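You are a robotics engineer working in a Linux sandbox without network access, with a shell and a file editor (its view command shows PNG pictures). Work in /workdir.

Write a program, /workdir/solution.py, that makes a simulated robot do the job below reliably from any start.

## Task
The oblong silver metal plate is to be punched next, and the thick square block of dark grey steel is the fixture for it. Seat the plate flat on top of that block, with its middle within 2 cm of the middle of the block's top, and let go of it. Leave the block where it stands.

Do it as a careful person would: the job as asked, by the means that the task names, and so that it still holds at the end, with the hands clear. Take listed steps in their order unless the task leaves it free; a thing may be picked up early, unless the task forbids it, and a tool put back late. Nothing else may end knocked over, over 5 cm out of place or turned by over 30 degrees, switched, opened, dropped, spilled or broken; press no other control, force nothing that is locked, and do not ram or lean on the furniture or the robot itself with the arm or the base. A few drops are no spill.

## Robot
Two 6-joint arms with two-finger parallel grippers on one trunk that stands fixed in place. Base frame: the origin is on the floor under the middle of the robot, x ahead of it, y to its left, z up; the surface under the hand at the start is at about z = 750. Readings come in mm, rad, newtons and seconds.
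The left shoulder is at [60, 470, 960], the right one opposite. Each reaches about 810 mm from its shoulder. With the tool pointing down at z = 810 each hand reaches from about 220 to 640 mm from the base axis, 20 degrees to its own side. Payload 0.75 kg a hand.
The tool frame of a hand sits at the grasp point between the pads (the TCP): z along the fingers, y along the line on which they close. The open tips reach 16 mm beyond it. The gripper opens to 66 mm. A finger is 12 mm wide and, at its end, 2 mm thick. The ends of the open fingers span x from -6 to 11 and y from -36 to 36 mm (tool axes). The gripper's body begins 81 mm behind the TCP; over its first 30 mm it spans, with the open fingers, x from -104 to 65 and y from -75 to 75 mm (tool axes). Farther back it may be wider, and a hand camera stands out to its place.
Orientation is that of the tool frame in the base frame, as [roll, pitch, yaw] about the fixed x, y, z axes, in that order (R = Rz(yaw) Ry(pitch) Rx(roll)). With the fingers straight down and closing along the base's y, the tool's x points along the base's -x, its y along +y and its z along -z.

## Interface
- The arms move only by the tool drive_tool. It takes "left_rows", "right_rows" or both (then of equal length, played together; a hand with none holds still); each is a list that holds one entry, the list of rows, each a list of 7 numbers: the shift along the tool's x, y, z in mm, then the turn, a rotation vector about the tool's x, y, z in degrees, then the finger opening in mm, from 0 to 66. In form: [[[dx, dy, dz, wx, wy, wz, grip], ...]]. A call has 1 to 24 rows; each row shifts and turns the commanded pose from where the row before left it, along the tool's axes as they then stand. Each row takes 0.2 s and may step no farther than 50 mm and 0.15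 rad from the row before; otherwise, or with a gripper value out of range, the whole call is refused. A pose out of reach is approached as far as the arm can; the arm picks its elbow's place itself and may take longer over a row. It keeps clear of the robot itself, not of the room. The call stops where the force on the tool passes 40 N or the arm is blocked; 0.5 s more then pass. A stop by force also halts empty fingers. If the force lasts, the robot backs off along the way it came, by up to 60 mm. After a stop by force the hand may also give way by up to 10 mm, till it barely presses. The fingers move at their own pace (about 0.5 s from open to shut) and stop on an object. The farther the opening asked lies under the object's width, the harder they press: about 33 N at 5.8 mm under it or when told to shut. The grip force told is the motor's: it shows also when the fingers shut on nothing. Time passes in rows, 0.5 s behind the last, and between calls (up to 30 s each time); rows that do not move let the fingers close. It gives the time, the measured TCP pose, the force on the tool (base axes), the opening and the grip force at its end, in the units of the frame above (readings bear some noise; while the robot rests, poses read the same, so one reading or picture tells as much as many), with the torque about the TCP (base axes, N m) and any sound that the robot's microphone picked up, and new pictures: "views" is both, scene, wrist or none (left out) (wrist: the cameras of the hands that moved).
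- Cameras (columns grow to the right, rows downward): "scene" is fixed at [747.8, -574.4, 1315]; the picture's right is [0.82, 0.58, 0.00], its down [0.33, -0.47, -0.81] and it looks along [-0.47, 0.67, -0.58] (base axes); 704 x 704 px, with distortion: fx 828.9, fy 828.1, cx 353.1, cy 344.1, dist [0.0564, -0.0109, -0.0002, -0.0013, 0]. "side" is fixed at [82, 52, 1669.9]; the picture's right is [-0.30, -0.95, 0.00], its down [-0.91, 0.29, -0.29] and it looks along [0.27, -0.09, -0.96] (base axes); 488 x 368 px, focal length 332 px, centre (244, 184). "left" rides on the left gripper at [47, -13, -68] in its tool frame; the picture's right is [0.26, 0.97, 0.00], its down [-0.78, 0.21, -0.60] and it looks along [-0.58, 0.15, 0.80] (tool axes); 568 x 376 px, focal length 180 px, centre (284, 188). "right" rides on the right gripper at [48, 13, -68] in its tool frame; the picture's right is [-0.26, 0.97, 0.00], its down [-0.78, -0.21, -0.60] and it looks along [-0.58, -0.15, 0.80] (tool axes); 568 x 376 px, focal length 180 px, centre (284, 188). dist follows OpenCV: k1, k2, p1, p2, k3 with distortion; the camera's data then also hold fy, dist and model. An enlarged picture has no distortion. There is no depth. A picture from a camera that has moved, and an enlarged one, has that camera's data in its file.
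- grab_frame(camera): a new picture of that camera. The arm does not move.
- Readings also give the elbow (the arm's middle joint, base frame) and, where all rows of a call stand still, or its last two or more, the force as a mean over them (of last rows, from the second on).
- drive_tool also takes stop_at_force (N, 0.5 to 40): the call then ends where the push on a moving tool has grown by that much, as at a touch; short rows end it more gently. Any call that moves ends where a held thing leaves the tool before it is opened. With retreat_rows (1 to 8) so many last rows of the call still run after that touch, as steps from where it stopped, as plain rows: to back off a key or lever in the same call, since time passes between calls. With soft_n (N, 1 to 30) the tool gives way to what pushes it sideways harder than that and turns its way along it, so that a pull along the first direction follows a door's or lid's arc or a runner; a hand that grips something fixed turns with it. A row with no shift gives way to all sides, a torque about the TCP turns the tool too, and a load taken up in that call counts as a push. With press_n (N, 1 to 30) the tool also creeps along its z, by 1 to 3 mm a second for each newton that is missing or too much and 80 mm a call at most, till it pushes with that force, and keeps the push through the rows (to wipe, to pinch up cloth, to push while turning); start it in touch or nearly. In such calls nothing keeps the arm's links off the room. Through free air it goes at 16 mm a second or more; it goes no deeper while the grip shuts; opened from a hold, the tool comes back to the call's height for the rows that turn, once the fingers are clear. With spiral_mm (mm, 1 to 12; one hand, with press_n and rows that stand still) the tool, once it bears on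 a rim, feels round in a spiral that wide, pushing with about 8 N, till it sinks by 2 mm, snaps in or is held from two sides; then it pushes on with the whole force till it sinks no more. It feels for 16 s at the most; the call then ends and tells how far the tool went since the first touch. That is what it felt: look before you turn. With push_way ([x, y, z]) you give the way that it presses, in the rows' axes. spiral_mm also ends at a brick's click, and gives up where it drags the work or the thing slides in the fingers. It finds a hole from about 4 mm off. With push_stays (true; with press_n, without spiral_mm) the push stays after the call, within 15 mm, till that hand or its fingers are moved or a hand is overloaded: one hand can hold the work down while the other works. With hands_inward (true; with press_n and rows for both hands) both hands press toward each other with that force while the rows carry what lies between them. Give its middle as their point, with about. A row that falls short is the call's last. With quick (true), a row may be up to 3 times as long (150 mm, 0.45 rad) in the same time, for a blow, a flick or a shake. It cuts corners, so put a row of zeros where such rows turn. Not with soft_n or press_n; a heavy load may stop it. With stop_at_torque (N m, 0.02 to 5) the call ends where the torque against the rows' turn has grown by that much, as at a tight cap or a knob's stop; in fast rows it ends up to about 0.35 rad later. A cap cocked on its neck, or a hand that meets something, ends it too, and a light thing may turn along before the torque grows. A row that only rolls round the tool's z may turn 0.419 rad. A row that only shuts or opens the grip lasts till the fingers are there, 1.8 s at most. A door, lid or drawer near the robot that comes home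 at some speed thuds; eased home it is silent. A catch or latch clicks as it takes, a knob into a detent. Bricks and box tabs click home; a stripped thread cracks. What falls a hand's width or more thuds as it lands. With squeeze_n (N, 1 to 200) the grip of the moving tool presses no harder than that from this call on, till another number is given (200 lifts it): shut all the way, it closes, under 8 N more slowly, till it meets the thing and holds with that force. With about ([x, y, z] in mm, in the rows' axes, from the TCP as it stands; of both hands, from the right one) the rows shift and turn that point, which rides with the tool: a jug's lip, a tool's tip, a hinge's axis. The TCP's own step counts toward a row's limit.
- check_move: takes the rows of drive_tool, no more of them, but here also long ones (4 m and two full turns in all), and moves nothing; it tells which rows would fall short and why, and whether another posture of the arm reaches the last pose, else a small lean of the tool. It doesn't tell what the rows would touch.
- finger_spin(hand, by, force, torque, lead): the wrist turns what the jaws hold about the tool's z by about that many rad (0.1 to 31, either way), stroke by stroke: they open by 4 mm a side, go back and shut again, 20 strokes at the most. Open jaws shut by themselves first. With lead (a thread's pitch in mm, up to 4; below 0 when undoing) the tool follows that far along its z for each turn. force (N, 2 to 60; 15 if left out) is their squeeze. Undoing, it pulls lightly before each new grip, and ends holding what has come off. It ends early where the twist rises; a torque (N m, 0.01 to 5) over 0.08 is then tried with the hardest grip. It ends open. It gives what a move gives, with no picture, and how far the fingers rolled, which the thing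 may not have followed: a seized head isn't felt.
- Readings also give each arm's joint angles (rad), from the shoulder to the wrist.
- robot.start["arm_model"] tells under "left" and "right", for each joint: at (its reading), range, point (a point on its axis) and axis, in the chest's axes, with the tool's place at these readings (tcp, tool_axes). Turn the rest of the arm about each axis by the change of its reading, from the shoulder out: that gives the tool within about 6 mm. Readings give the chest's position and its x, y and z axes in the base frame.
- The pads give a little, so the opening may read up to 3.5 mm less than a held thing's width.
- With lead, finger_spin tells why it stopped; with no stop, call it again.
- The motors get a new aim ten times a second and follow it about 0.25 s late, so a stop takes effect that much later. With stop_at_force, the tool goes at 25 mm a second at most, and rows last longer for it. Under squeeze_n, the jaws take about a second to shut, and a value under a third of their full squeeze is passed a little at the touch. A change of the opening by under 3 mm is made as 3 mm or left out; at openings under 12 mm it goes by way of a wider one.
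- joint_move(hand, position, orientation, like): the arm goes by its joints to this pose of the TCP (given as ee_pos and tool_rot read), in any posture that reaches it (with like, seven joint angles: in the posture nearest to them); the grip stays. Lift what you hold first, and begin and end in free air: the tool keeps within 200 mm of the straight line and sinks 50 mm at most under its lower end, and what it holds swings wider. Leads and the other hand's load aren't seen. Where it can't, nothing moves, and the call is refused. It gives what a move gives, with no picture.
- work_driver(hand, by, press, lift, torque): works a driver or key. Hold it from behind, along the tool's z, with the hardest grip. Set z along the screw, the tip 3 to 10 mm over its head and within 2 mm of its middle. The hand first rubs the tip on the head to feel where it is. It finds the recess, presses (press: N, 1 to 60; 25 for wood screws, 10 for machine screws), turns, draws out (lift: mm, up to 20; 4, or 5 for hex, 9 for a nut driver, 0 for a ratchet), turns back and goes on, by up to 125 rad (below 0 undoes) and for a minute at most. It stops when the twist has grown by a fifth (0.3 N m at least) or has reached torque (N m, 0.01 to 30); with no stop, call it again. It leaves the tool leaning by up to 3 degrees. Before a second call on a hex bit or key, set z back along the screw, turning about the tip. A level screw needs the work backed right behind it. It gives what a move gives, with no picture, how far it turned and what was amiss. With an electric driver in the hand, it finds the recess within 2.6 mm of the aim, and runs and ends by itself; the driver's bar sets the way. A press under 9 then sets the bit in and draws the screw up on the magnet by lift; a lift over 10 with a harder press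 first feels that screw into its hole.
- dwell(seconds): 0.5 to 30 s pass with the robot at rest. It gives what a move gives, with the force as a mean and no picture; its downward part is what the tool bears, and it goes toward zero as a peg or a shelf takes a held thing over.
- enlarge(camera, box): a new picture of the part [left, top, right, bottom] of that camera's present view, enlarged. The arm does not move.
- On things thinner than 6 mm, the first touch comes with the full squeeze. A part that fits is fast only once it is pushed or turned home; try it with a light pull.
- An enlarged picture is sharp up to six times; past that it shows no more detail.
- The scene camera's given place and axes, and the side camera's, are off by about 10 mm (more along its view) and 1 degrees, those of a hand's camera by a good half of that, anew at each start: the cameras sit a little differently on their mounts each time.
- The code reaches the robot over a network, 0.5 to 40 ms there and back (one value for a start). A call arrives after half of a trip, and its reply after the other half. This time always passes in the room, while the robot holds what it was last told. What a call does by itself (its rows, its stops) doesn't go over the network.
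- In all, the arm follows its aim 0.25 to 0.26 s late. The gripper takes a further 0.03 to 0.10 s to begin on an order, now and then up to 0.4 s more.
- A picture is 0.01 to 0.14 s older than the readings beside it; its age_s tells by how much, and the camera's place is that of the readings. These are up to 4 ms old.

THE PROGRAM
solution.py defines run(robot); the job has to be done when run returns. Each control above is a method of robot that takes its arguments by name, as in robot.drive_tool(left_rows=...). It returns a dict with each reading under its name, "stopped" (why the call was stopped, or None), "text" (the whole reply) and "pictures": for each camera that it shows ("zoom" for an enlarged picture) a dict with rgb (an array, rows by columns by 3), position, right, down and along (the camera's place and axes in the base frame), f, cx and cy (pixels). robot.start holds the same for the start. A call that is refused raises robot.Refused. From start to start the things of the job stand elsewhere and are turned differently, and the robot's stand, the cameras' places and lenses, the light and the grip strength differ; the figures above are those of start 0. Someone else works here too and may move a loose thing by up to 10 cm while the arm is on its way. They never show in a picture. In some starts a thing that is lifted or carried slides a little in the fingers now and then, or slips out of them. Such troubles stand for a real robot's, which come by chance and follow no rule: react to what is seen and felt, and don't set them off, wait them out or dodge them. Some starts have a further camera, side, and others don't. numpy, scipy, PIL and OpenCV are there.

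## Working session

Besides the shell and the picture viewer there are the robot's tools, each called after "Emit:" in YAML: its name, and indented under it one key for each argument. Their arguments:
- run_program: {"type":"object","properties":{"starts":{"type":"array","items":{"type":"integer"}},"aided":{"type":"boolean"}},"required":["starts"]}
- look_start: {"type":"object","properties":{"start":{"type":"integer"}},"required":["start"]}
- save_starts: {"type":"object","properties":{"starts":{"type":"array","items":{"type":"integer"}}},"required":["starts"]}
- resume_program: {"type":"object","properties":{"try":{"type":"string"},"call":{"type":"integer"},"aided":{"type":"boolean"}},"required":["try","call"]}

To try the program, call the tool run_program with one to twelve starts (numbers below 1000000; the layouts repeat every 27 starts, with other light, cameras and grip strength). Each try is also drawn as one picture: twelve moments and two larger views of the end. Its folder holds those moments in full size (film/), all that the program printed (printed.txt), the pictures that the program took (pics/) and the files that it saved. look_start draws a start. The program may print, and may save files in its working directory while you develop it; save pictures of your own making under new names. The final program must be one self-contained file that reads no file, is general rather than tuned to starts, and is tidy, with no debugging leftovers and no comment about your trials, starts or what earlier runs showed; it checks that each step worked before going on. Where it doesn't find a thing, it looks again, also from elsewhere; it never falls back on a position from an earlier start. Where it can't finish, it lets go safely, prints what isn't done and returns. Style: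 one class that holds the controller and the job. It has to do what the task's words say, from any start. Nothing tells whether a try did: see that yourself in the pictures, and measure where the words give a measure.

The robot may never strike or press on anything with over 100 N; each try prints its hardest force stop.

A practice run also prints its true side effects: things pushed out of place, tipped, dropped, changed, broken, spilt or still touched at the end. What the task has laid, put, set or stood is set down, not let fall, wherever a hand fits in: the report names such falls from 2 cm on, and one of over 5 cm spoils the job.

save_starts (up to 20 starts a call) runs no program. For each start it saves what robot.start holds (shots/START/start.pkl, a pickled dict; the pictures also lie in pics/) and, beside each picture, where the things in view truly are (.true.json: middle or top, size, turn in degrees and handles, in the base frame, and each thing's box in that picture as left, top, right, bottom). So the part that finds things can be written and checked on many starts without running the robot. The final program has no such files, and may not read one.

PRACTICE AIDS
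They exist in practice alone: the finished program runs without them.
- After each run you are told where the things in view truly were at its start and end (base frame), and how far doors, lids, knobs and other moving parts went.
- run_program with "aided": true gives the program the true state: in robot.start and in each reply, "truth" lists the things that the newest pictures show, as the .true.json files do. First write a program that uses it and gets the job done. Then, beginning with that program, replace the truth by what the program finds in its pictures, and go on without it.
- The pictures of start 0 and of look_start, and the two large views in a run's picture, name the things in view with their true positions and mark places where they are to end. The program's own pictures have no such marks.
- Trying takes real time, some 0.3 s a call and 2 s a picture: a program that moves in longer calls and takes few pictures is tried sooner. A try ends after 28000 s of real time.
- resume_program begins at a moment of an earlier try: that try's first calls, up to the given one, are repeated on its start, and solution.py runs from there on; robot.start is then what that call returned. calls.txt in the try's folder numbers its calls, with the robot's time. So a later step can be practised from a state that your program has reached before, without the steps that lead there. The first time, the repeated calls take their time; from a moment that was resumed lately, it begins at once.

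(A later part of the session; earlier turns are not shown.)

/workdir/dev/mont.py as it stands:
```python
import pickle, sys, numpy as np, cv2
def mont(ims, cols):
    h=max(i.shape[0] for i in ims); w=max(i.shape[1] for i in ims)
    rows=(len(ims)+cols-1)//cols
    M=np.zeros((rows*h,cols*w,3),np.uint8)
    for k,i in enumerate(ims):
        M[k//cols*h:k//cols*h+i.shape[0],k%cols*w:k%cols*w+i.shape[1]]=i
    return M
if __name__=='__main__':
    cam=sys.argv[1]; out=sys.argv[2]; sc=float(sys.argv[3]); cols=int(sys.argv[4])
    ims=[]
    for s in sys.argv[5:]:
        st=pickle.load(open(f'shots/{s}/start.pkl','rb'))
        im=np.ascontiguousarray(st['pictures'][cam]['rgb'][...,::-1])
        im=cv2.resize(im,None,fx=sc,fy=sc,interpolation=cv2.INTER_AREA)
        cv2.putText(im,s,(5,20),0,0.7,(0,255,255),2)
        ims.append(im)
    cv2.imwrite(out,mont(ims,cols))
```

View /workdir/dev/m1.png

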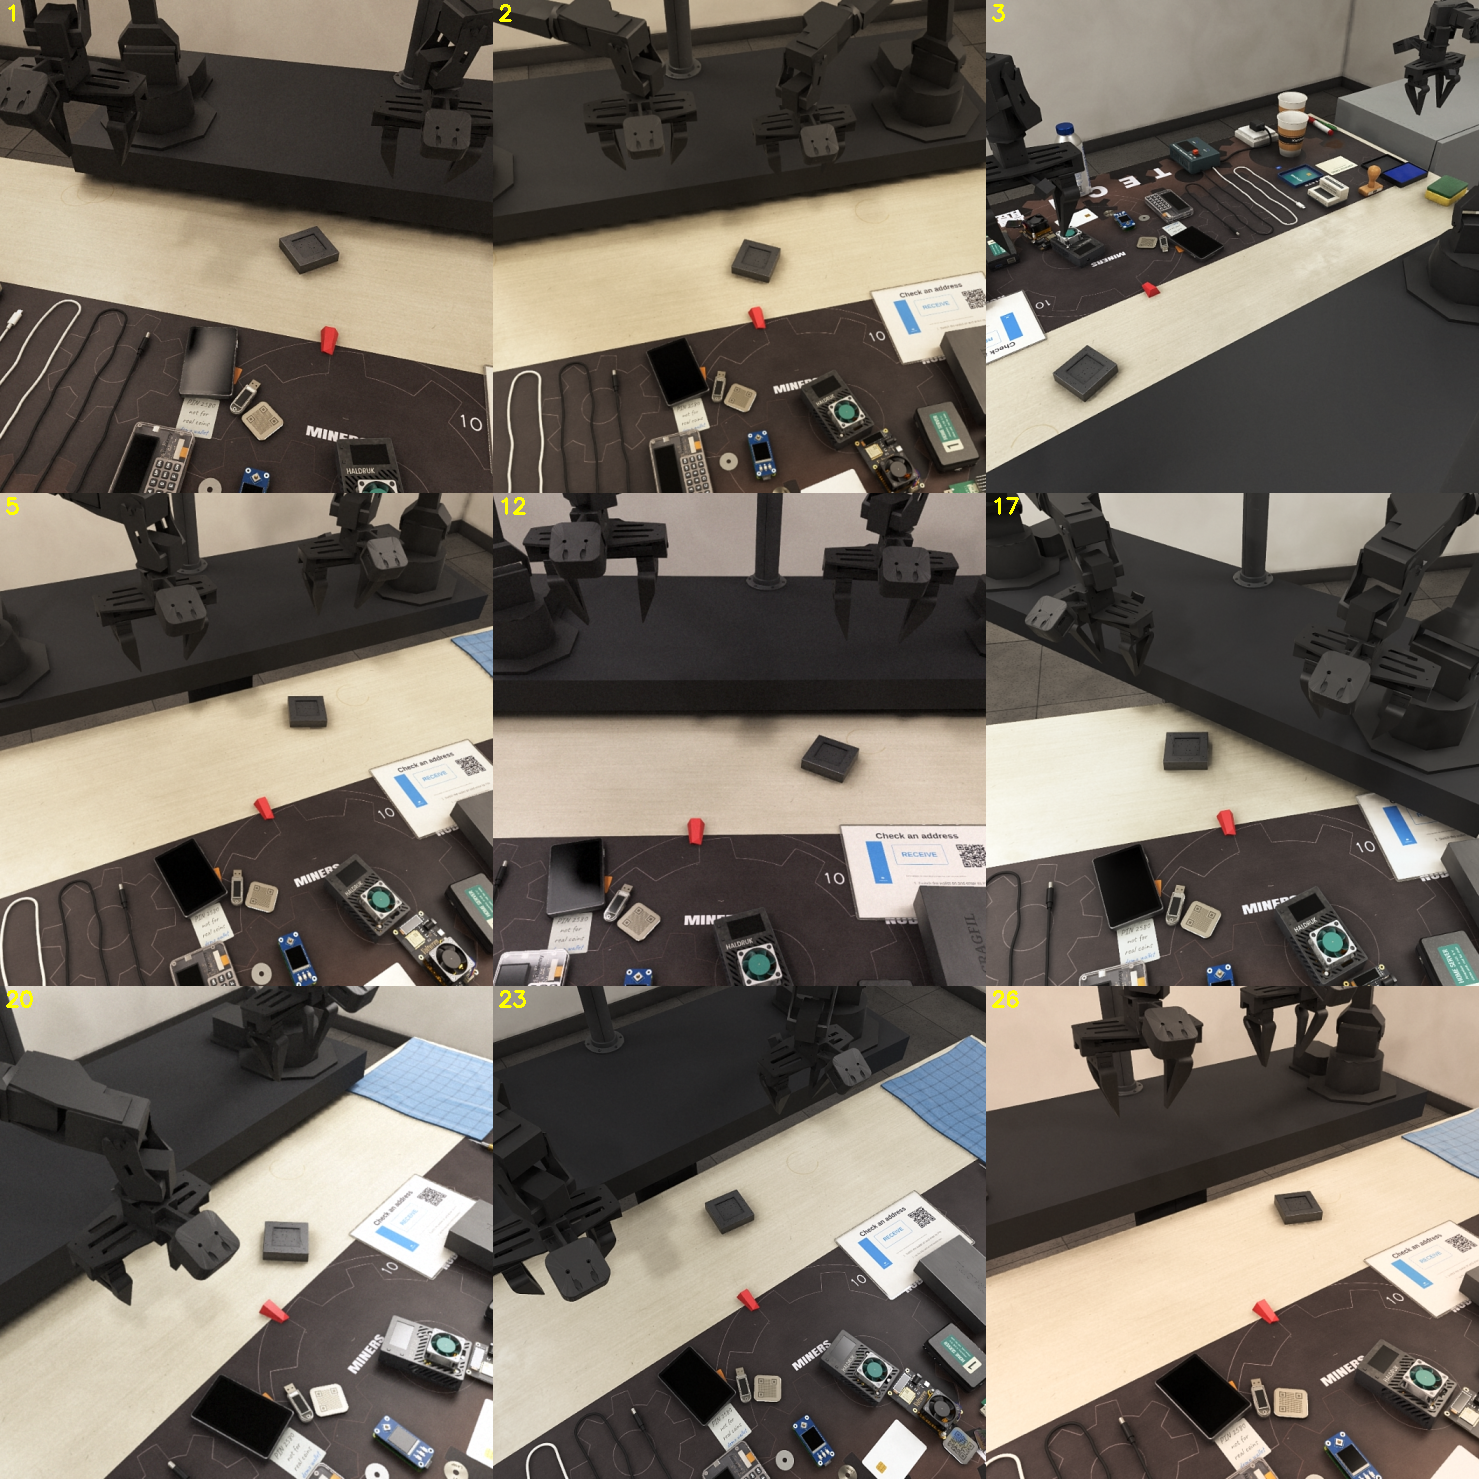

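View /workdir/dev/m2.png

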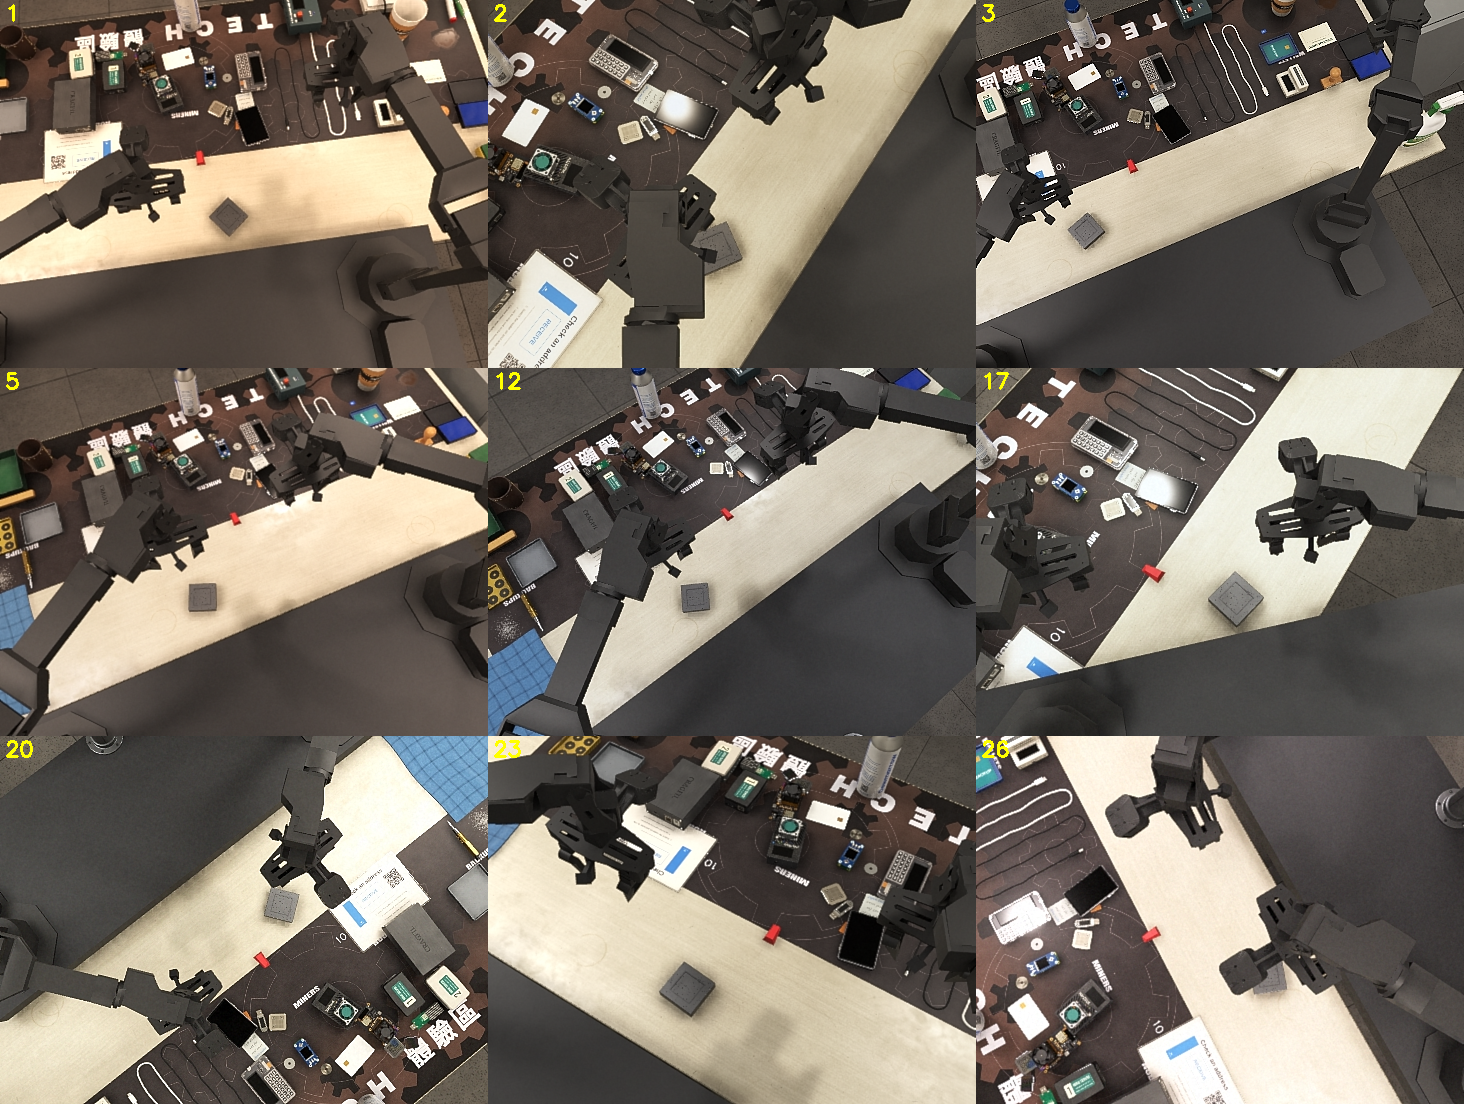

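```bash
cd /workdir; cat > solution.py <<'E'
import numpy as np, cv2, pickle
def proj(p, X):
    d=np.asarray(X,float)-p['position']
    z=d@p['along']
    return np.array([p['cx']+p['f']*(d@p['right'])/z, p['cy']+p['f']*(d@p['down'])/z])
def run(robot):
    st=robot.start
    th={t['name']:t for t in st['truth']} if isinstance(st['truth'],list) else None
    print(type(st['truth']), st['truth'])
    for cam in ('scene','side'):
        for X in ([583,-148,753],[259,98,765]):
            u=proj(st['pictures'][cam],X)
            r=55 if cam=='scene' else 30
            o=robot.enlarge(camera=cam,box=[int(u[0]-r),int(u[1]-r),int(u[0]+r),int(u[1]+r)])
            print({k:(v if k!='rgb' else v.shape) for k,v in o['pictures']['zoom'].items()}, u)
            print(o['text'])
    o=robot.check_move(right_rows=[[[-185,60,250,0,0,0,60]]])
    print(o)
    o=robot.grab_frame(camera='right')
    print(o.keys(), o['text'])
    o=robot.enlarge(camera='right',box=[290,140,384,203])
    print({k:(v if k!='rgb' else v.shape) for k,v in o['pictures']['zoom'].items()})
    o=robot.enlarge(camera='right',box=[0,0,568,376])
    print({k:(v if k!='rgb' else v.shape) for k,v in o['pictures']['zoom'].items()})
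    o=robot.enlarge(camera='right',box=[200,100,400,300])
    print({k:(v if k!='rgb' else v.shape) for k,v in o['pictures']['zoom'].items()})
    o=robot.drive_tool(right_rows=[[[0,0,0,0,0,0,40]]*3],views='wrist')
    print(o['text'])
E
```

```text
(no output)
```

Emit:
run_program:
  starts: [0]
  aided: true

```text
start 0: the program ran to its end; ended at 2 s after 10 calls; force stops 0; side effects: none; picture: runs/003_start0/film.png
truly, at the start (base frame, mm): oblong blank backup plate middle [583.0, -148.0, 753.0], turned 143.0 degrees; punching block seat top [259.0, 98.0, 767.0], turned -58.0 degrees; steel punching block middle [259.0, 98.0, 760.0], turned -148.0 degrees; laminated guide board middle [507.0, 230.0, 752.0], turned 180.0 degrees; touchscreen wallet side button middle [481.0, -207.0, 757.0], slid to -0.0 (shut 0.0, open 0.0); red display wedge middle [444.0, -85.0, 759.0], turned -180.0 degrees; black touchscreen wallet middle [516.0, -237.0, 756.0], turned -169.0 degrees; orange opening pick middle [527.0, -204.0, 751.0], turned 176.0 degrees; clear usb dongle middle [558.0, -177.0, 755.0], turned 69.0 degrees; round power plug middle [510.0, -335.0, 755.0], turned 90.0 degrees; grey node computer middle [637.0, 243.0, 772.0], turned 178.0 degrees; cased miner middle [640.0, -12.0, 772.0], turned -165.0 degrees; cased miner fan middle [661.0, -5.0, 784.0], turned to 0.0 degrees (shut 0.0, open 360.0); handwritten note card middle [595.0, -229.0, 751.0], turned -176.0 degrees; black computer lid middle [717.0, 131.0, 774.0], turned -180.0 degrees; signer select button middle [659.0, -138.0, 769.0], slid to -0.0 (shut 0.0, open 0.0)
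truly, at the end (base frame, mm): oblong blank backup plate middle [583.0, -148.0, 753.0], turned 143.0 degrees; punching block seat top [259.0, 98.0, 767.0], turned -58.0 degrees; steel punching block middle [259.0, 98.0, 760.0], turned -148.0 degrees; laminated guide board middle [507.0, 230.0, 752.0], turned 180.0 degrees; touchscreen wallet side button middle [481.0, -207.0, 757.0], slid to -0.0 (shut 0.0, open 0.0); red display wedge middle [444.0, -85.0, 759.0], turned -180.0 degrees; black touchscreen wallet middle [516.0, -237.0, 756.0], turned -169.0 degrees; orange opening pick middle [527.0, -204.0, 751.0], turned 176.0 degrees; clear usb dongle middle [558.0, -177.0, 755.0], turned 69.0 degrees; round power plug middle [510.0, -335.0, 755.0], turned 90.0 degrees; grey node computer middle [637.0, 243.0, 772.0], turned 178.0 degrees; cased miner middle [640.0, -12.0, 772.0], turned -165.0 degrees; cased miner fan middle [661.0, -5.0, 784.0], turned to 0.0 degrees (shut 0.0, open 360.0); handwritten note card middle [595.0, -229.0, 751.0], turned -176.0 degrees; black computer lid middle [717.0, 131.0, 774.0], turned -180.0 degrees; signer select button middle [659.0, -138.0, 769.0], slid to -0.0 (shut 0.0, open 0.0)
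truly, parts that move: touchscreen wallet side button slides from 0 (shut) to 0 (open) mm: -0 at the start, -0 to -0 on the way, -0 at the end; cased miner fan turns from 0 (shut) to 360 (open) degrees: 0 at the start, 0 to 0 on the way, 0 at the end; signer select button slides from 0 (shut) to 0 (open) mm: -0 at the start, -0 to -0 on the way, -0 at the end; cased miner reset button slides from 0 (shut) to 1 (open) mm: -0 at the start, -0 to -0 on the way, -0 at the end; cased miner page button slides from 0 (shut) to 1 (open) mm: -0 at the start, -0 to -0 on the way, -0 at the end
, 792.0]}, {'name': 'cased miner', 'centre': [640.0, -12.0, 772.0], 'size': [105.0, 64.0, 42.0], 'yaw': -165.0, 'tilt': 0, 'foot_top_z': [751.0, 793.0]}, {'name': 'handwritten note card', 'centre': [595.0, -229.0, 751.0], 'size': [53.0, 46.0, 0.0], 'yaw': -176.0, 'tilt': 0, 'foot_top_z': [751.0, 751.0]}, {'name': 'cased miner fan', 'centre': [661.0, -5.0, 784.0], 'moves': 'turns', 'axis': [0.0, 0.0, 1.0], 'pivot': [661.0, -5.0, 785.0], 'now': 0.0, 'shut_open': [0.0, 360.0]}, {'name': 'black computer lid', 'centre': [717.0, 131.0, 774.0], 'size': [94.0, 64.0, 9.0], 'yaw': -180.0, 'tilt': 0, 'foot_top_z': [769.0, 778.0]}, {'name': 'signer select button', 'centre': [659.0, -138.0, 769.0], 'handles': [[659.0, -138.0, 771.0]], 'moves': 'slides', 'axis': [0.0, 0.0, -1.0], 'now': -0.0, 'shut_open': [0.0, 0.0]}], 'pictures': {}}
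dict_keys(['stopped', 'text', 'taken', 'truth', 'pictures']) taken
{'position': array([ 351. , -194.5, 1077.9]), 'right': array([ 0.2539,  0.9672, -0.0089]), 'down': array([ 0.7808, -0.1996,  0.5921]), 'along': array([ 0.5708, -0.1572, -0.8059]), 'f': 1076.2, 'cx': -32.3, 'cy': 286.5, 'age_s': 0.039, 'rgb': (376, 568, 3)}
{'position': array([ 351. , -194.5, 1077.9]), 'right': array([ 0.2539,  0.9672, -0.0089]), 'down': array([ 0.7808, -0.1996,  0.5921]), 'along': array([ 0.5708, -0.1572, -0.8059]), 'f': 180.3, 'cx': 284.0, 'cy': 188.0, 'age_s': 0.023, 'rgb': (376, 568, 3)}
{'position': array([ 351. , -194.5, 1077.9]), 'right': array([ 0.2539,  0.9672, -0.0088]), 'down': array([ 0.7808, -0.1996,  0.5921]), 'along': array([ 0.5708, -0.1572, -0.8059]), 'f': 339.0, 'cx': 253.9, 'cy': 165.4, 'age_s': 0.029, 'rgb': (376, 568, 3)}
time: 1.8
left_ee_pos: [403.8, 107.4, 954.8]
left_tool_rot: [3.135, -0.01, -3.141]
left_ft_force: [-0.9, -0.2, 0.3]
left_mean force: [-0.36, -0.23, 0.65]
left_ft_torque: [0.21, 0.05, 0.0]
left_opening: 65.9
left_finger_force: 0.1
left_joint angles: [0.81, 0.534, 0.0, 1.148, 0.003, 1.471, 0.81]
left_elbow: [201.1, 322.1, 1187.8]
right_ee_pos: [398.1, -208.5, 1009.8]
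right_tool_rot: [-3.135, -0.007, -3.14]
right_ft_force: [-5.3, -3.9, -3.6]
right_mean force: [-5.8, -4.54, -3.66]
right_ft_torque: [0.28, -0.27, 0.02]
right_opening: 40.0
right_finger_force: 0.0
right_joint angles: [0.658, 0.246, 0.0, 1.415, 0.0, 1.491, 0.656]
right_elbow: [163.0, -390.0, 1236.9]
right joints allow a turn about the tool's z of: [2.269, -3.665]
chest position: [-0.0, -0.0, 959.9]
chest axes: [[1.0, 0.0, 0.0], [0.0, 1.0, 0.0], [0.0, 0.0, 1.0]]
```

```bash
cd /workdir; ls -R runs/003_start0 | head -60; cut -c1-600 runs/003_start0/printed.txt | head -40; cat runs/003_start0/calls.txt
```

```text
runs/003_start0:
calls.txt
film
film.png
pics
printed.txt
solution.py

runs/003_start0/film:
00_0s.png
01_0s.png
02_0s.png
03_0s.png
04_0s.png
05_0s.png
06_2s.png
07_2s.png
08_2s.png
09_2s.png
10_2s.png
11_2s.png

runs/003_start0/pics:
000_left.json
000_left.png
000_right.json
000_right.png
000_scene.json
000_scene.png
000_side.json
000_side.png
001_zoom.json
001_zoom.png
002_zoom.json
002_zoom.png
003_zoom.json
003_zoom.png
004_zoom.json
004_zoom.png
006_right.json
006_right.png
007_zoom.json
007_zoom.png
008_zoom.json
008_zoom.png
009_zoom.json
009_zoom.png
010_right.json
010_right.png
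<class 'list'> [{'name': 'oblong blank backup plate', 'centre': [583.0, -148.0, 753.0], 'size': [40.0, 42.0, 4.0], 'yaw': 143.0, 'tilt': 0, 'foot_top_z': [751.0, 755.0]}, {'name': 'punching block seat', 'top': [259.0, 98.0, 767.0], 'size': [42.0, 42.0], 'yaw': -58.0}, {'name': 'steel punching block', 'centre': [259.0, 98.0, 760.0], 'size': [72.0, 72.0, 20.0], 'yaw': -148.0, 'tilt': 0, 'foot_top_z': [750.0, 770.0]}, {'name': 'laminated guide board', 'centre': [507.0, 230.0, 752.0], 'size': [155.0, 217.0, 2.0], 'yaw': 180.0, 'tilt': 0, 'foot_top_z': [751.0, 752.0]}, {'name': 'touchscreen wallet 
{'position': array([ 747.8, -574.4, 1315. ]), 'right': array([0.8181, 0.5751, 0.    ]), 'down': array([ 0.3335, -0.4745, -0.8147]), 'along': array([-0.4685,  0.6665, -0.58  ]), 'f': 5323.9, 'cx': -497.8, 'cy': -1187.6, 'age_s': 0.021, 'rgb': (704, 704, 3)} [486.23223825 585.97406683]
6.42 times; it has an f, cx and cy of its own
{'position': array([ 747.8, -574.4, 1315. ]), 'right': array([0.8181, 0.5751, 0.    ]), 'down': array([ 0.3335, -0.4745, -0.8147]), 'along': array([-0.4685,  0.6665, -0.58  ]), 'f': 5304.2, 'cx': 422.8, 'cy': 538.1, 'age_s': 0.038, 'rgb': (704, 704, 3)} [342.12460178 315.8223342 ]
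6.40 times; it has an f, cx and cy of its own
{'position': array([  82. ,   52. , 1669.9]), 'right': array([-0.3031, -0.953 ,  0.    ]), 'down': array([-0.9127,  0.2903, -0.2874]), 'along': array([ 0.2739, -0.0871, -0.9578]), 'f': 2039.1, 'cx': 170.4, 'cy': 686.9, 'age_s': 0.043, 'rgb': (368, 488, 3)} [256.47357822 102.93758345]
6.13 times; it has an f, cx and cy of its own
{'position': array([  82. ,   52. , 1669.9]), 'right': array([-0.3031, -0.953 ,  0.    ]), 'down': array([-0.9127,  0.2903, -0.2874]), 'along': array([ 0.2739, -0.0871, -0.9578]), 'f': 2039.1, 'cx': 464.8, 'cy': -61.3, 'age_s': 0.05, 'rgb': (368, 488, 3)} [208.42625872 224.82385006]
6.13 times; it has an f, cx and cy of its own
{'stopped': None, 'text': 'right hand would fall short: row 1 (row 1: joint 2 at its end (1 is at the shoulder); short by 22.0 mm and 0.0 rad; no clear posture reaches the last pose from here; it does with the tool turned by [0.367, -0.367, 0.0] rad about the base axes)', 'right hand would fall short': 'row 1 (row 1: joint 2 at its end (1 is at the shoulder); short by 22.0 mm and 0.0 rad; no clear posture reaches the last pose from here; it does with the tool turned by [0.367, -0.367, 0.0] rad about the base axes)', 'truth': [{'name': 'oblong blank backup plate', 'centre': [583.0, -148.0, 753.
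dict_keys(['stopped', 'text', 'taken', 'truth', 'pictures']) taken
{'position': array([ 351. , -194.5, 1077.9]), 'right': array([ 0.2539,  0.9672, -0.0089]), 'down': array([ 0.7808, -0.1996,  0.5921]), 'along': array([ 0.5708, -0.1572, -0.8059]), 'f': 1076.2, 'cx': -32.3, 'cy': 286.5, 'age_s': 0.039, 'rgb': (376, 568, 3)}
{'position': array([ 351. , -194.5, 1077.9]), 'right': array([ 0.2539,  0.9672, -0.0089]), 'down': array([ 0.7808, -0.1996,  0.5921]), 'along': array([ 0.5708, -0.1572, -0.8059]), 'f': 180.3, 'cx': 284.0, 'cy': 188.0, 'age_s': 0.023, 'rgb': (376, 568, 3)}
{'position': array([ 351. , -194.5, 1077.9]), 'right': array([ 0.2539,  0.9672, -0.0088]), 'down': array([ 0.7808, -0.1996,  0.5921]), 'along': array([ 0.5708, -0.1572, -0.8059]), 'f': 339.0, 'cx': 253.9, 'cy': 165.4, 'age_s': 0.029, 'rgb': (376, 568, 3)}
time: 1.8
left_ee_pos: [403.8, 107.4, 954.8]
left_tool_rot: [3.135, -0.01, -3.141]
left_ft_force: [-0.9, -0.2, 0.3]
left_mean force: [-0.36, -0.23, 0.65]
left_ft_torque: [0.21, 0.05, 0.0]
left_opening: 65.9
left_finger_force: 0.1
left_joint angles: [0.81, 0.534, 0.0, 1.148, 0.003, 1.471, 0.81]
left_elbow: [201.1, 322.1, 1187.8]
right_ee_pos: [398.1, -208.5, 1009.8]
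right_tool_rot: [-3.135, -0.007, -3.14]
right_ft_force: [-5.3, -3.9, -3.6]
right_mean force: [-5.8, -4.54, -3.66]
right_ft_torque: [0.28, -0.27, 0.02]
right_opening: 40.0
right_finger_force: 0.0
right_joint angles: [0.658, 0.246, 0.0, 1.415, 0.0, 1.491, 0.656]
right_elbow: [163.0, -390.0, 1236.9]
right joints allow a turn about the tool's z of: [2.269, -3.665]
chest position: [-0.0, -0.0, 959.9]
chest axes: [[1.0, 0.0, 0.0], [0.0, 1.0, 0.0], [0.0, 0.0, 1.0]]
1 0.1 s enlarge
2 0.1 s enlarge
3 0.2 s enlarge
4 0.2 s enlarge
5 0.3 s check_move
6 0.3 s grab_frame
7 0.3 s enlarge
8 0.4 s enlarge
9 0.4 s enlarge
10 1.8 s drive_tool
```

```bash
cd /workdir; cat > dev/mm.py <<'E'
import sys,cv2
sys.path.insert(0,'/workdir/dev')
from mont import mont
out=sys.argv[1]; sc=float(sys.argv[2]); cols=int(sys.argv[3])
ims=[]
for f in sys.argv[4:]:
    im=cv2.imread(f); im=cv2.resize(im,None,fx=sc,fy=sc,interpolation=cv2.INTER_AREA)
    cv2.putText(im,f.split('/')[-1][:-4],(5,16),0,0.5,(0,255,255),1)
    ims.append(im)
cv2.imwrite(out,mont(ims,cols))
E
P=runs/003_start0/pics; python3 dev/mm.py dev/m1.png 1 2 $P/001_zoom.png $P/002_zoom.png $P/007_zoom.png $P/010_right.png
```

```text
(no output)
```

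View /workdir/dev/m1.png

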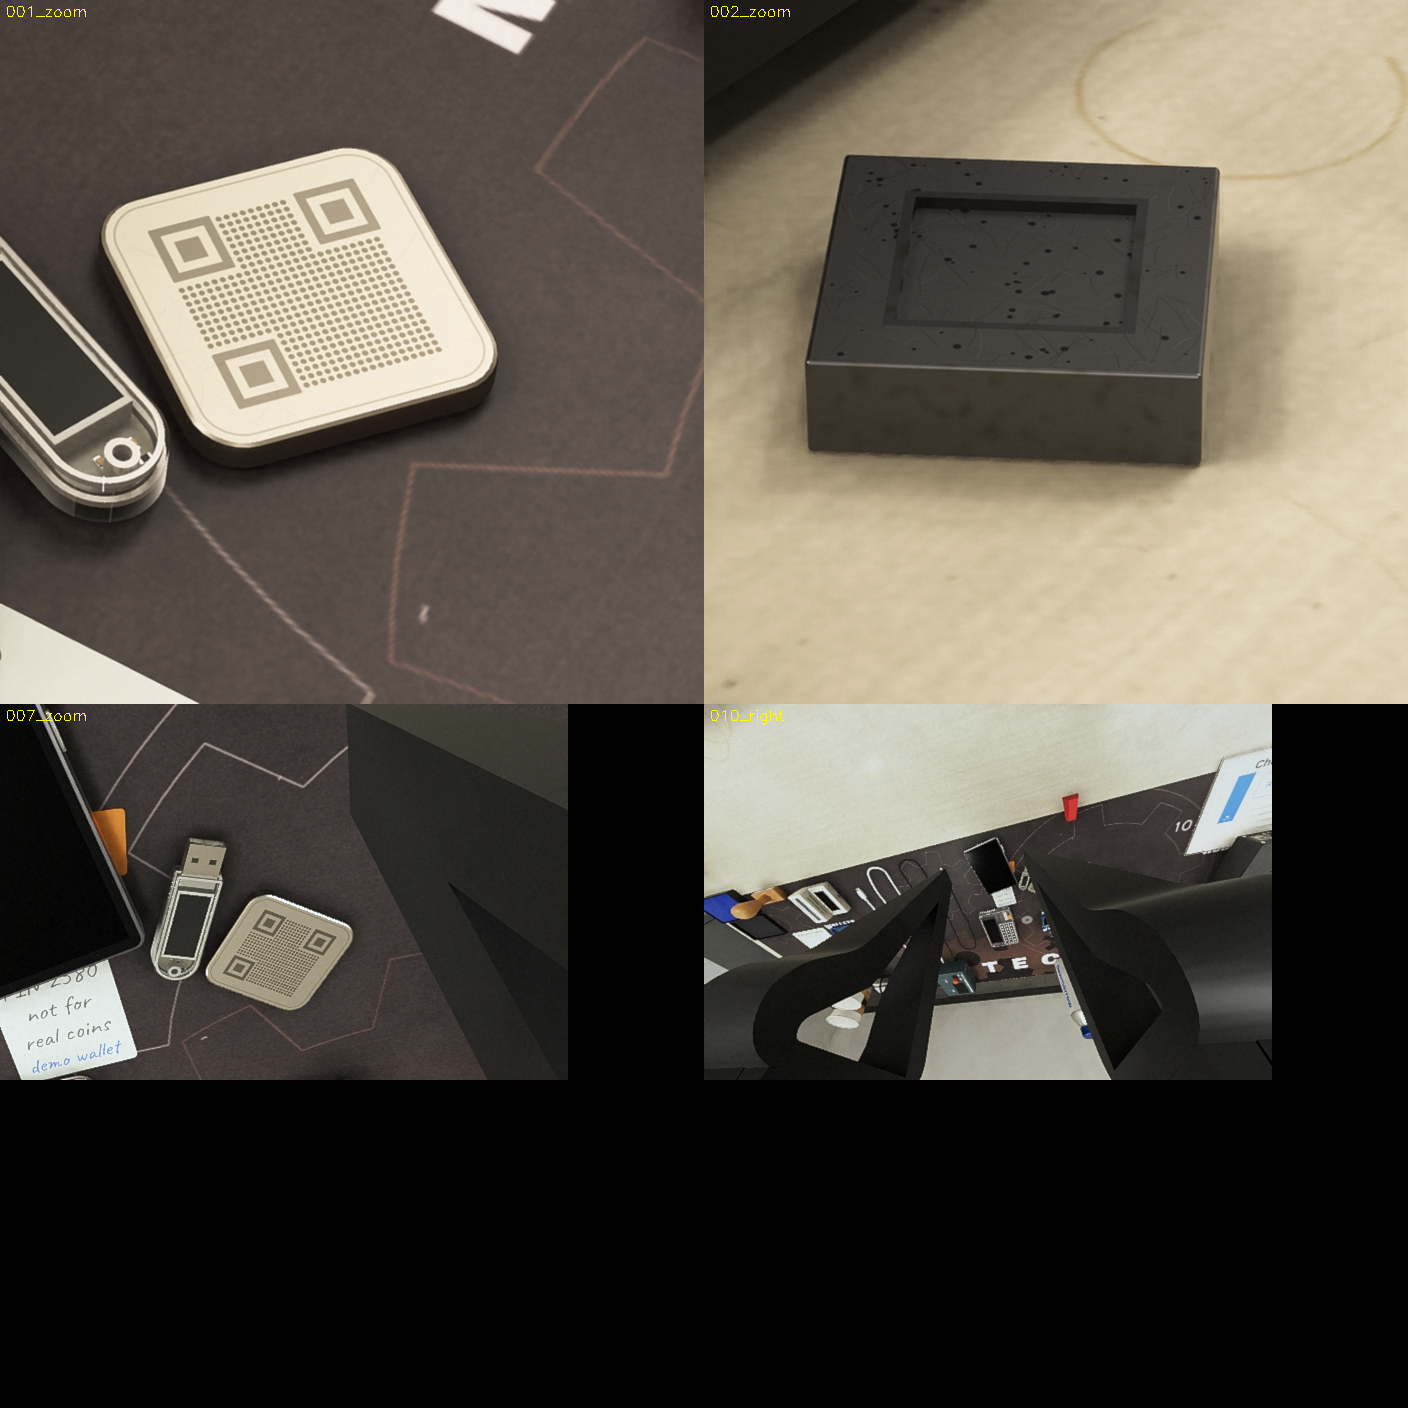

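```bash
cd /workdir; cat > dev/meas.py <<'E'
import cv2, json, numpy as np
P='runs/003_start0/pics/'
def load(n):
    j=json.load(open(P+n+'.json')); j={k:np.array(v) if isinstance(v,list) else v for k,v in j.items()}
    j['bgr']=cv2.imread(P+n+'.png'); return j
p=load('002_zoom')
K=np.array([[p['f'],0,p['cx']],[0,p['f'],p['cy']],[0,0,1]])
img=np.array([[846-704,155],[1219-704,168],[1202-704,376],[806-704,362],[808-704,450],[1200-704,464]],float)
obj=np.array([[-36,36,0],[36,36,0],[36,-36,0],[-36,-36,0],[-36,-36,-20],[36,-36,-20]],float)
ok,r,t=cv2.solvePnP(obj,img,K,None,flags=cv2.SOLVEPNP_SQPNP)
print(r,t,cv2.projectPoints(obj,r,t,K,None)[0][:,0]-img)
s=10
g=(np.arange(900)-450)/s
X,Y=np.meshgrid(g,-g)
uv=cv2.projectPoints(np.stack([X,Y,0*X],-1).reshape(-1,3),r,t,K,None)[0].reshape(900,900,2).astype(np.float32)
o=cv2.remap(p['bgr'],uv[...,0],uv[...,1],cv2.INTER_CUBIC)
o=np.clip(o.astype(float)*2.5,0,255).astype(np.uint8)
for v in (-21,21,-36,36,-23,23):
    c=int(450+v*s)
    cv2.line(o,(c,440),(c,460),(0,255,0)); cv2.line(o,(440,c),(460,c),(0,255,0))
p=load('001_zoom')
g=(np.arange(900)-450)/16
X,Y=np.meshgrid(g,-g)
a=np.radians(143)
def proj(p,X):
    d=X-p['position']; z=d@p['along']
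    return np.stack([p['cx']+p['f']*(d@p['right'])/z,p['cy']+p['f']*(d@p['down'])/z],-1)
d=p['along']+(300-p['cx'])/p['f']*p['right']+(298-p['cy'])/p['f']*p['down']
c=p['position']+d*(755-p['position'][2])/d[2]; print(c)
W=c+X[...,None]*np.array([np.cos(a),np.sin(a),0])+Y[...,None]*np.array([-np.sin(a),np.cos(a),0])
uv=proj(p,W).astype(np.float32)
o2=cv2.remap(p['bgr'],uv[...,0],uv[...,1],cv2.INTER_CUBIC)
for v in (-20,20,-21,21):
    c=int(450+v*16)
    cv2.line(o2,(c,440),(c,460),(0,255,0)); cv2.line(o2,(440,c),(460,c),(0,255,0))
cv2.imwrite('dev/m1.png',np.hstack([o,o2]))
E
python3 dev/meas.py
```

```text
[[ 2.18832724]
 [ 0.0664073 ]
 [-0.02739257]] [[-20.33567716]
 [-51.75567646]
 [992.31788304]] [[-0.08063308 -0.19762799]
 [-0.18721055 -0.28414159]
 [-0.65436648 -1.04461522]
 [-0.13428322 -1.43007333]
 [ 1.13946055  1.21964265]
 [-0.08247365  1.73193202]]
[ 572.41721215 -144.1539556   755.        ]
```

View /workdir/dev/m1.png

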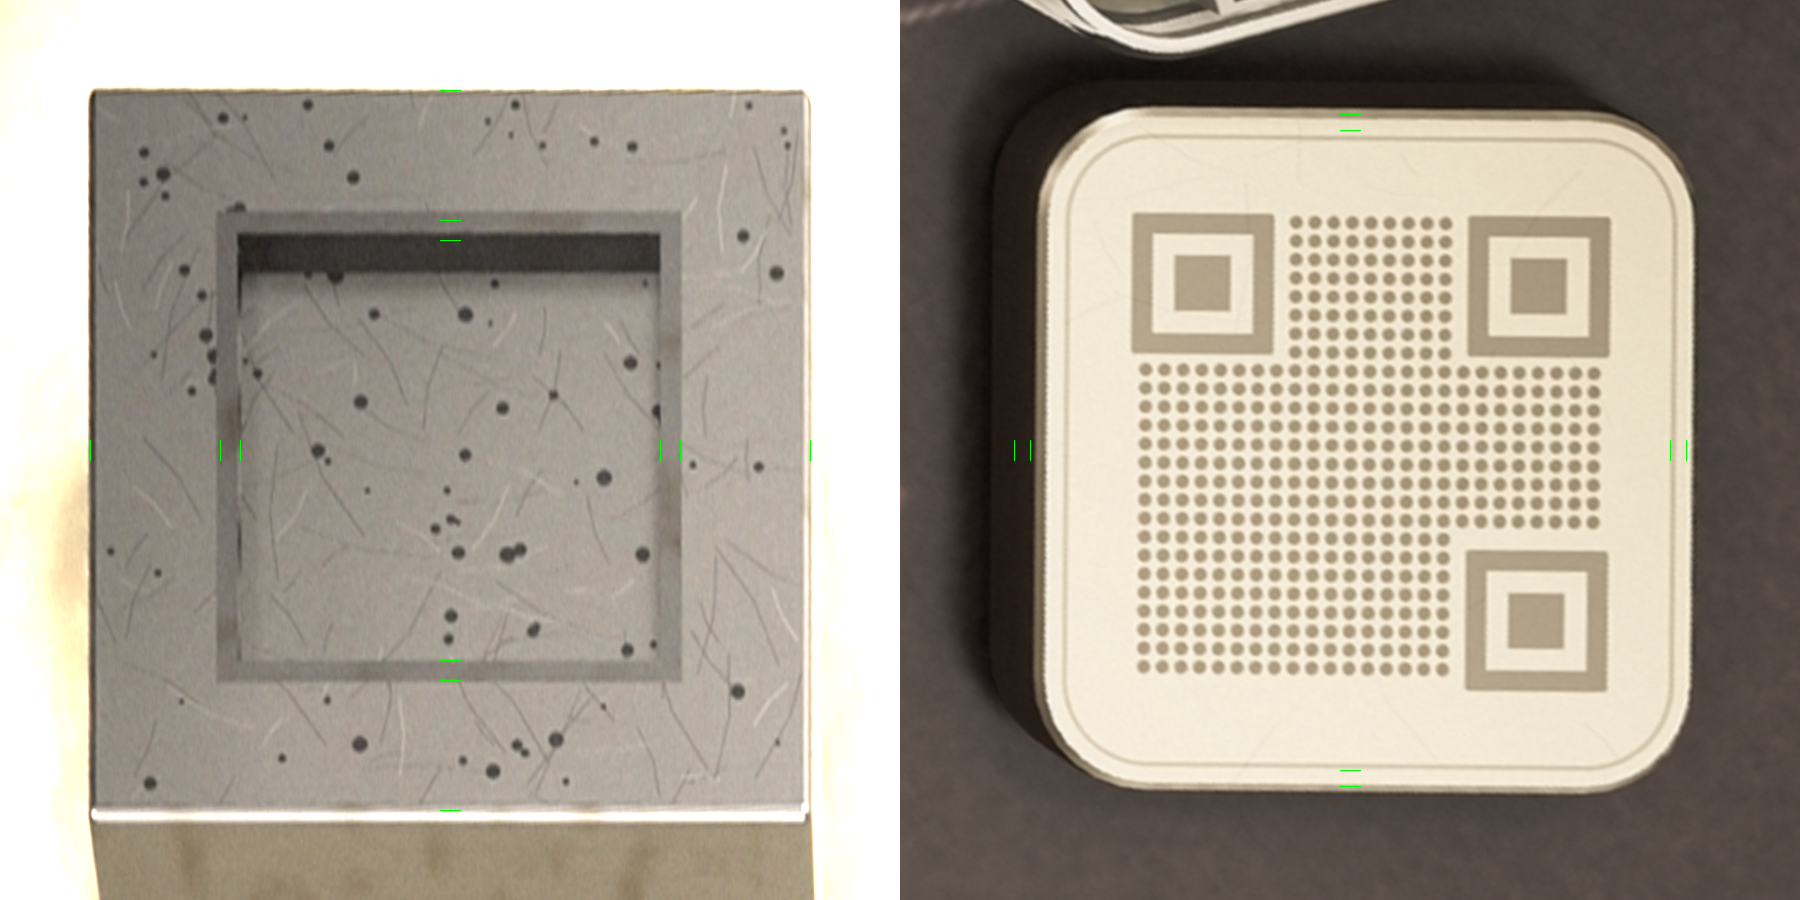

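```bash
cd /workdir; cat > dev/base.py <<'E'
import numpy as np, cv2, pickle
from scipy.spatial.transform import Rotation as Rot
np.set_printoptions(precision=2, suppress=True, linewidth=160)
def proj(p, X):
    d=np.asarray(X,float)-p['position']
    z=d@p['along']
    return np.stack([p['cx']+p['f']*(d@p['right'])/z, p['cy']+p['f']*(d@p['down'])/z],-1)
def tool_R(yaw, lean):
    d=np.array([np.cos(yaw),np.sin(yaw),0]); y=np.array([-d[1],d[0],0])
    z=np.sin(lean)*d-np.array([0,0,np.cos(lean)])
    return np.stack([np.cross(y,z),y,z],1)
class B:
    def __init__(s,robot):
        s.r=robot; s.o=robot.start; s.grip={'left':66,'right':66}
        s.truth={t['name']:t for t in robot.start.get('truth',[])}
        s.pics=dict(robot.start['pictures'])
    def pose(s,h):
        return np.array(s.o[h+'_ee_pos']), Rot.from_euler('xyz',s.o[h+'_tool_rot']).as_matrix()
    def upd(s,o):
        for t in o.get('truth',[]): s.truth[t['name']]=t
        s.pics.update(o.get('pictures',{}))
    def drive(s,h,rows,**k):
        s.o=s.r.drive_tool(**{h+'_rows':[rows]},**k); s.upd(s.o)
        return s.o
    def rows(s,h,dp,dR,step=40,n=None):
        p,R=s.pose(h)
        w=Rot.from_matrix(dR).as_rotvec()
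        n=n or int(max(1,np.ceil(np.linalg.norm(dp)/step),np.ceil(np.linalg.norm(w)/0.12)))
        out=[]
        for i in range(n):
            Ri=Rot.from_rotvec(w*i/n).as_matrix()@R
            out.append([*map(float,Ri.T@dp/n),*map(float,np.degrees(Ri.T@w/n)),float(s.grip[h])])
        return out
    def shift(s,h,dp,w=(0,0,0),step=40,**k):
        p0,R0=s.pose(h)
        s.drive(h,s.rows(h,np.array(dp,float),Rot.from_rotvec(w).as_matrix(),step),**k)
        p,R=s.pose(h)
        print('shift',np.array(dp),'got',p-p0,'rot',np.degrees(Rot.from_matrix(R@R0.T).as_rotvec()),'at',p,'F',s.o[h+'_ft_force'],s.o['stopped'],'open',s.o[h+'_opening'])
    def goto(s,h,pt,Rt,it=2,step=40,**k):
        for i in range(it):
            p,R=s.pose(h)
            s.drive(h,s.rows(h,np.array(pt)-p,Rt@R.T,step),**k)
            p,R=s.pose(h)
            print('goto',np.array(pt),'err',p-pt,np.degrees(Rot.from_matrix(R@Rt.T).as_rotvec()),'F',s.o[h+'_ft_force'],s.o['stopped'],s.o[h+'_joint angles'])
    def setgrip(s,h,g,**k):
        s.grip[h]=g; s.drive(h,[[0,0,0,0,0,0,g]]*2,**k)
        print('grip',g,s.o[h+'_opening'],s.o[h+'_finger_force'],s.pose(h)[0])
    def grab(s,c):
        o=s.r.grab_frame(camera=c); s.upd(o); return o['pictures'][c]
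    def zoom(s,c,X,rad):
        p=s.pics[c]
        if c in('left','right'):
            P,R=s.pose(c); t=np.array([47.5,13 if c=='right' else -13,-68])
            p0=s.r.start['pictures'][c]
            if not hasattr(s,'mount'): s.mount={}
            sg=1 if c=='right' else -1
            p=dict(p0,position=P+R@t,right=R@[-.26*sg,.97,0],down=R@[-.78,-.21*sg,-.6],along=R@[-.58,-.15*sg,.8])
        u=proj(p,X); r=rad*p['f']/((np.array(X)-p['position'])@p['along'])
        H,W=p['rgb'].shape[:2]
        rx=r*W/H
        box=[int(max(0,u[0]-rx)),int(max(0,u[1]-r)),int(min(W,u[0]+rx)),int(min(H,u[1]+r))]
        o=s.r.enlarge(camera=c,box=box); s.upd(o); return o['pictures']['zoom']
    def tp(s):
        t=s.truth['oblong blank backup plate']; b=s.truth['steel punching block']
        print('TRUE plate',t['centre'],t['yaw'],t['tilt'],t['foot_top_z'],'block',b['centre'],b['yaw'])
E
cat > dev/e1.py <<'E'
def run(robot):
    s=B(robot); h='right'
    P=np.array(s.truth['oblong blank backup plate']['centre'])
    R=tool_R(np.radians(53),np.radians(20))
    tip=lambda X: np.array(X)-R@[0,0,16]
    s.goto(h,tip(P+[0,0,100]),R,3,views='both')
    s.zoom(h,P,45)
    s.goto(h,tip(P+[0,0,40]),R,2,views='both')
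    s.zoom(h,P,45)
    s.zoom('scene',P+[0,0,30],80)
    for d in ([1,0,0],)*6+([-1,0,0],)*8+([0,1,0],)*6+([0,-1,0],)*8+([0,0,1],)*6+([0,0,-1],)*10:
        s.shift(h,d)
    s.goto(h,tip(P+[0,0,20]),R,2,views='both')
    s.zoom(h,P,45)
    s.zoom('scene',P+[0,0,20],60)
    for i in range(12):
        s.shift(h,[0,0,-3])
    s.zoom(h,P,45)
    s.zoom('scene',P+[0,0,20],60)
    s.setgrip(h,0,views='both')
    s.zoom(h,P,45)
    s.zoom('scene',P+[0,0,20],60)
    s.tp()
    s.shift(h,[0,0,50],step=10,views='both')
    s.zoom(h,s.pose(h)[0]+R@[0,0,16],45)
    s.zoom('scene',P+[0,0,40],60)
    s.tp()
E
cat dev/base.py dev/e1.py > solution.py
```

```text
(no output)
```

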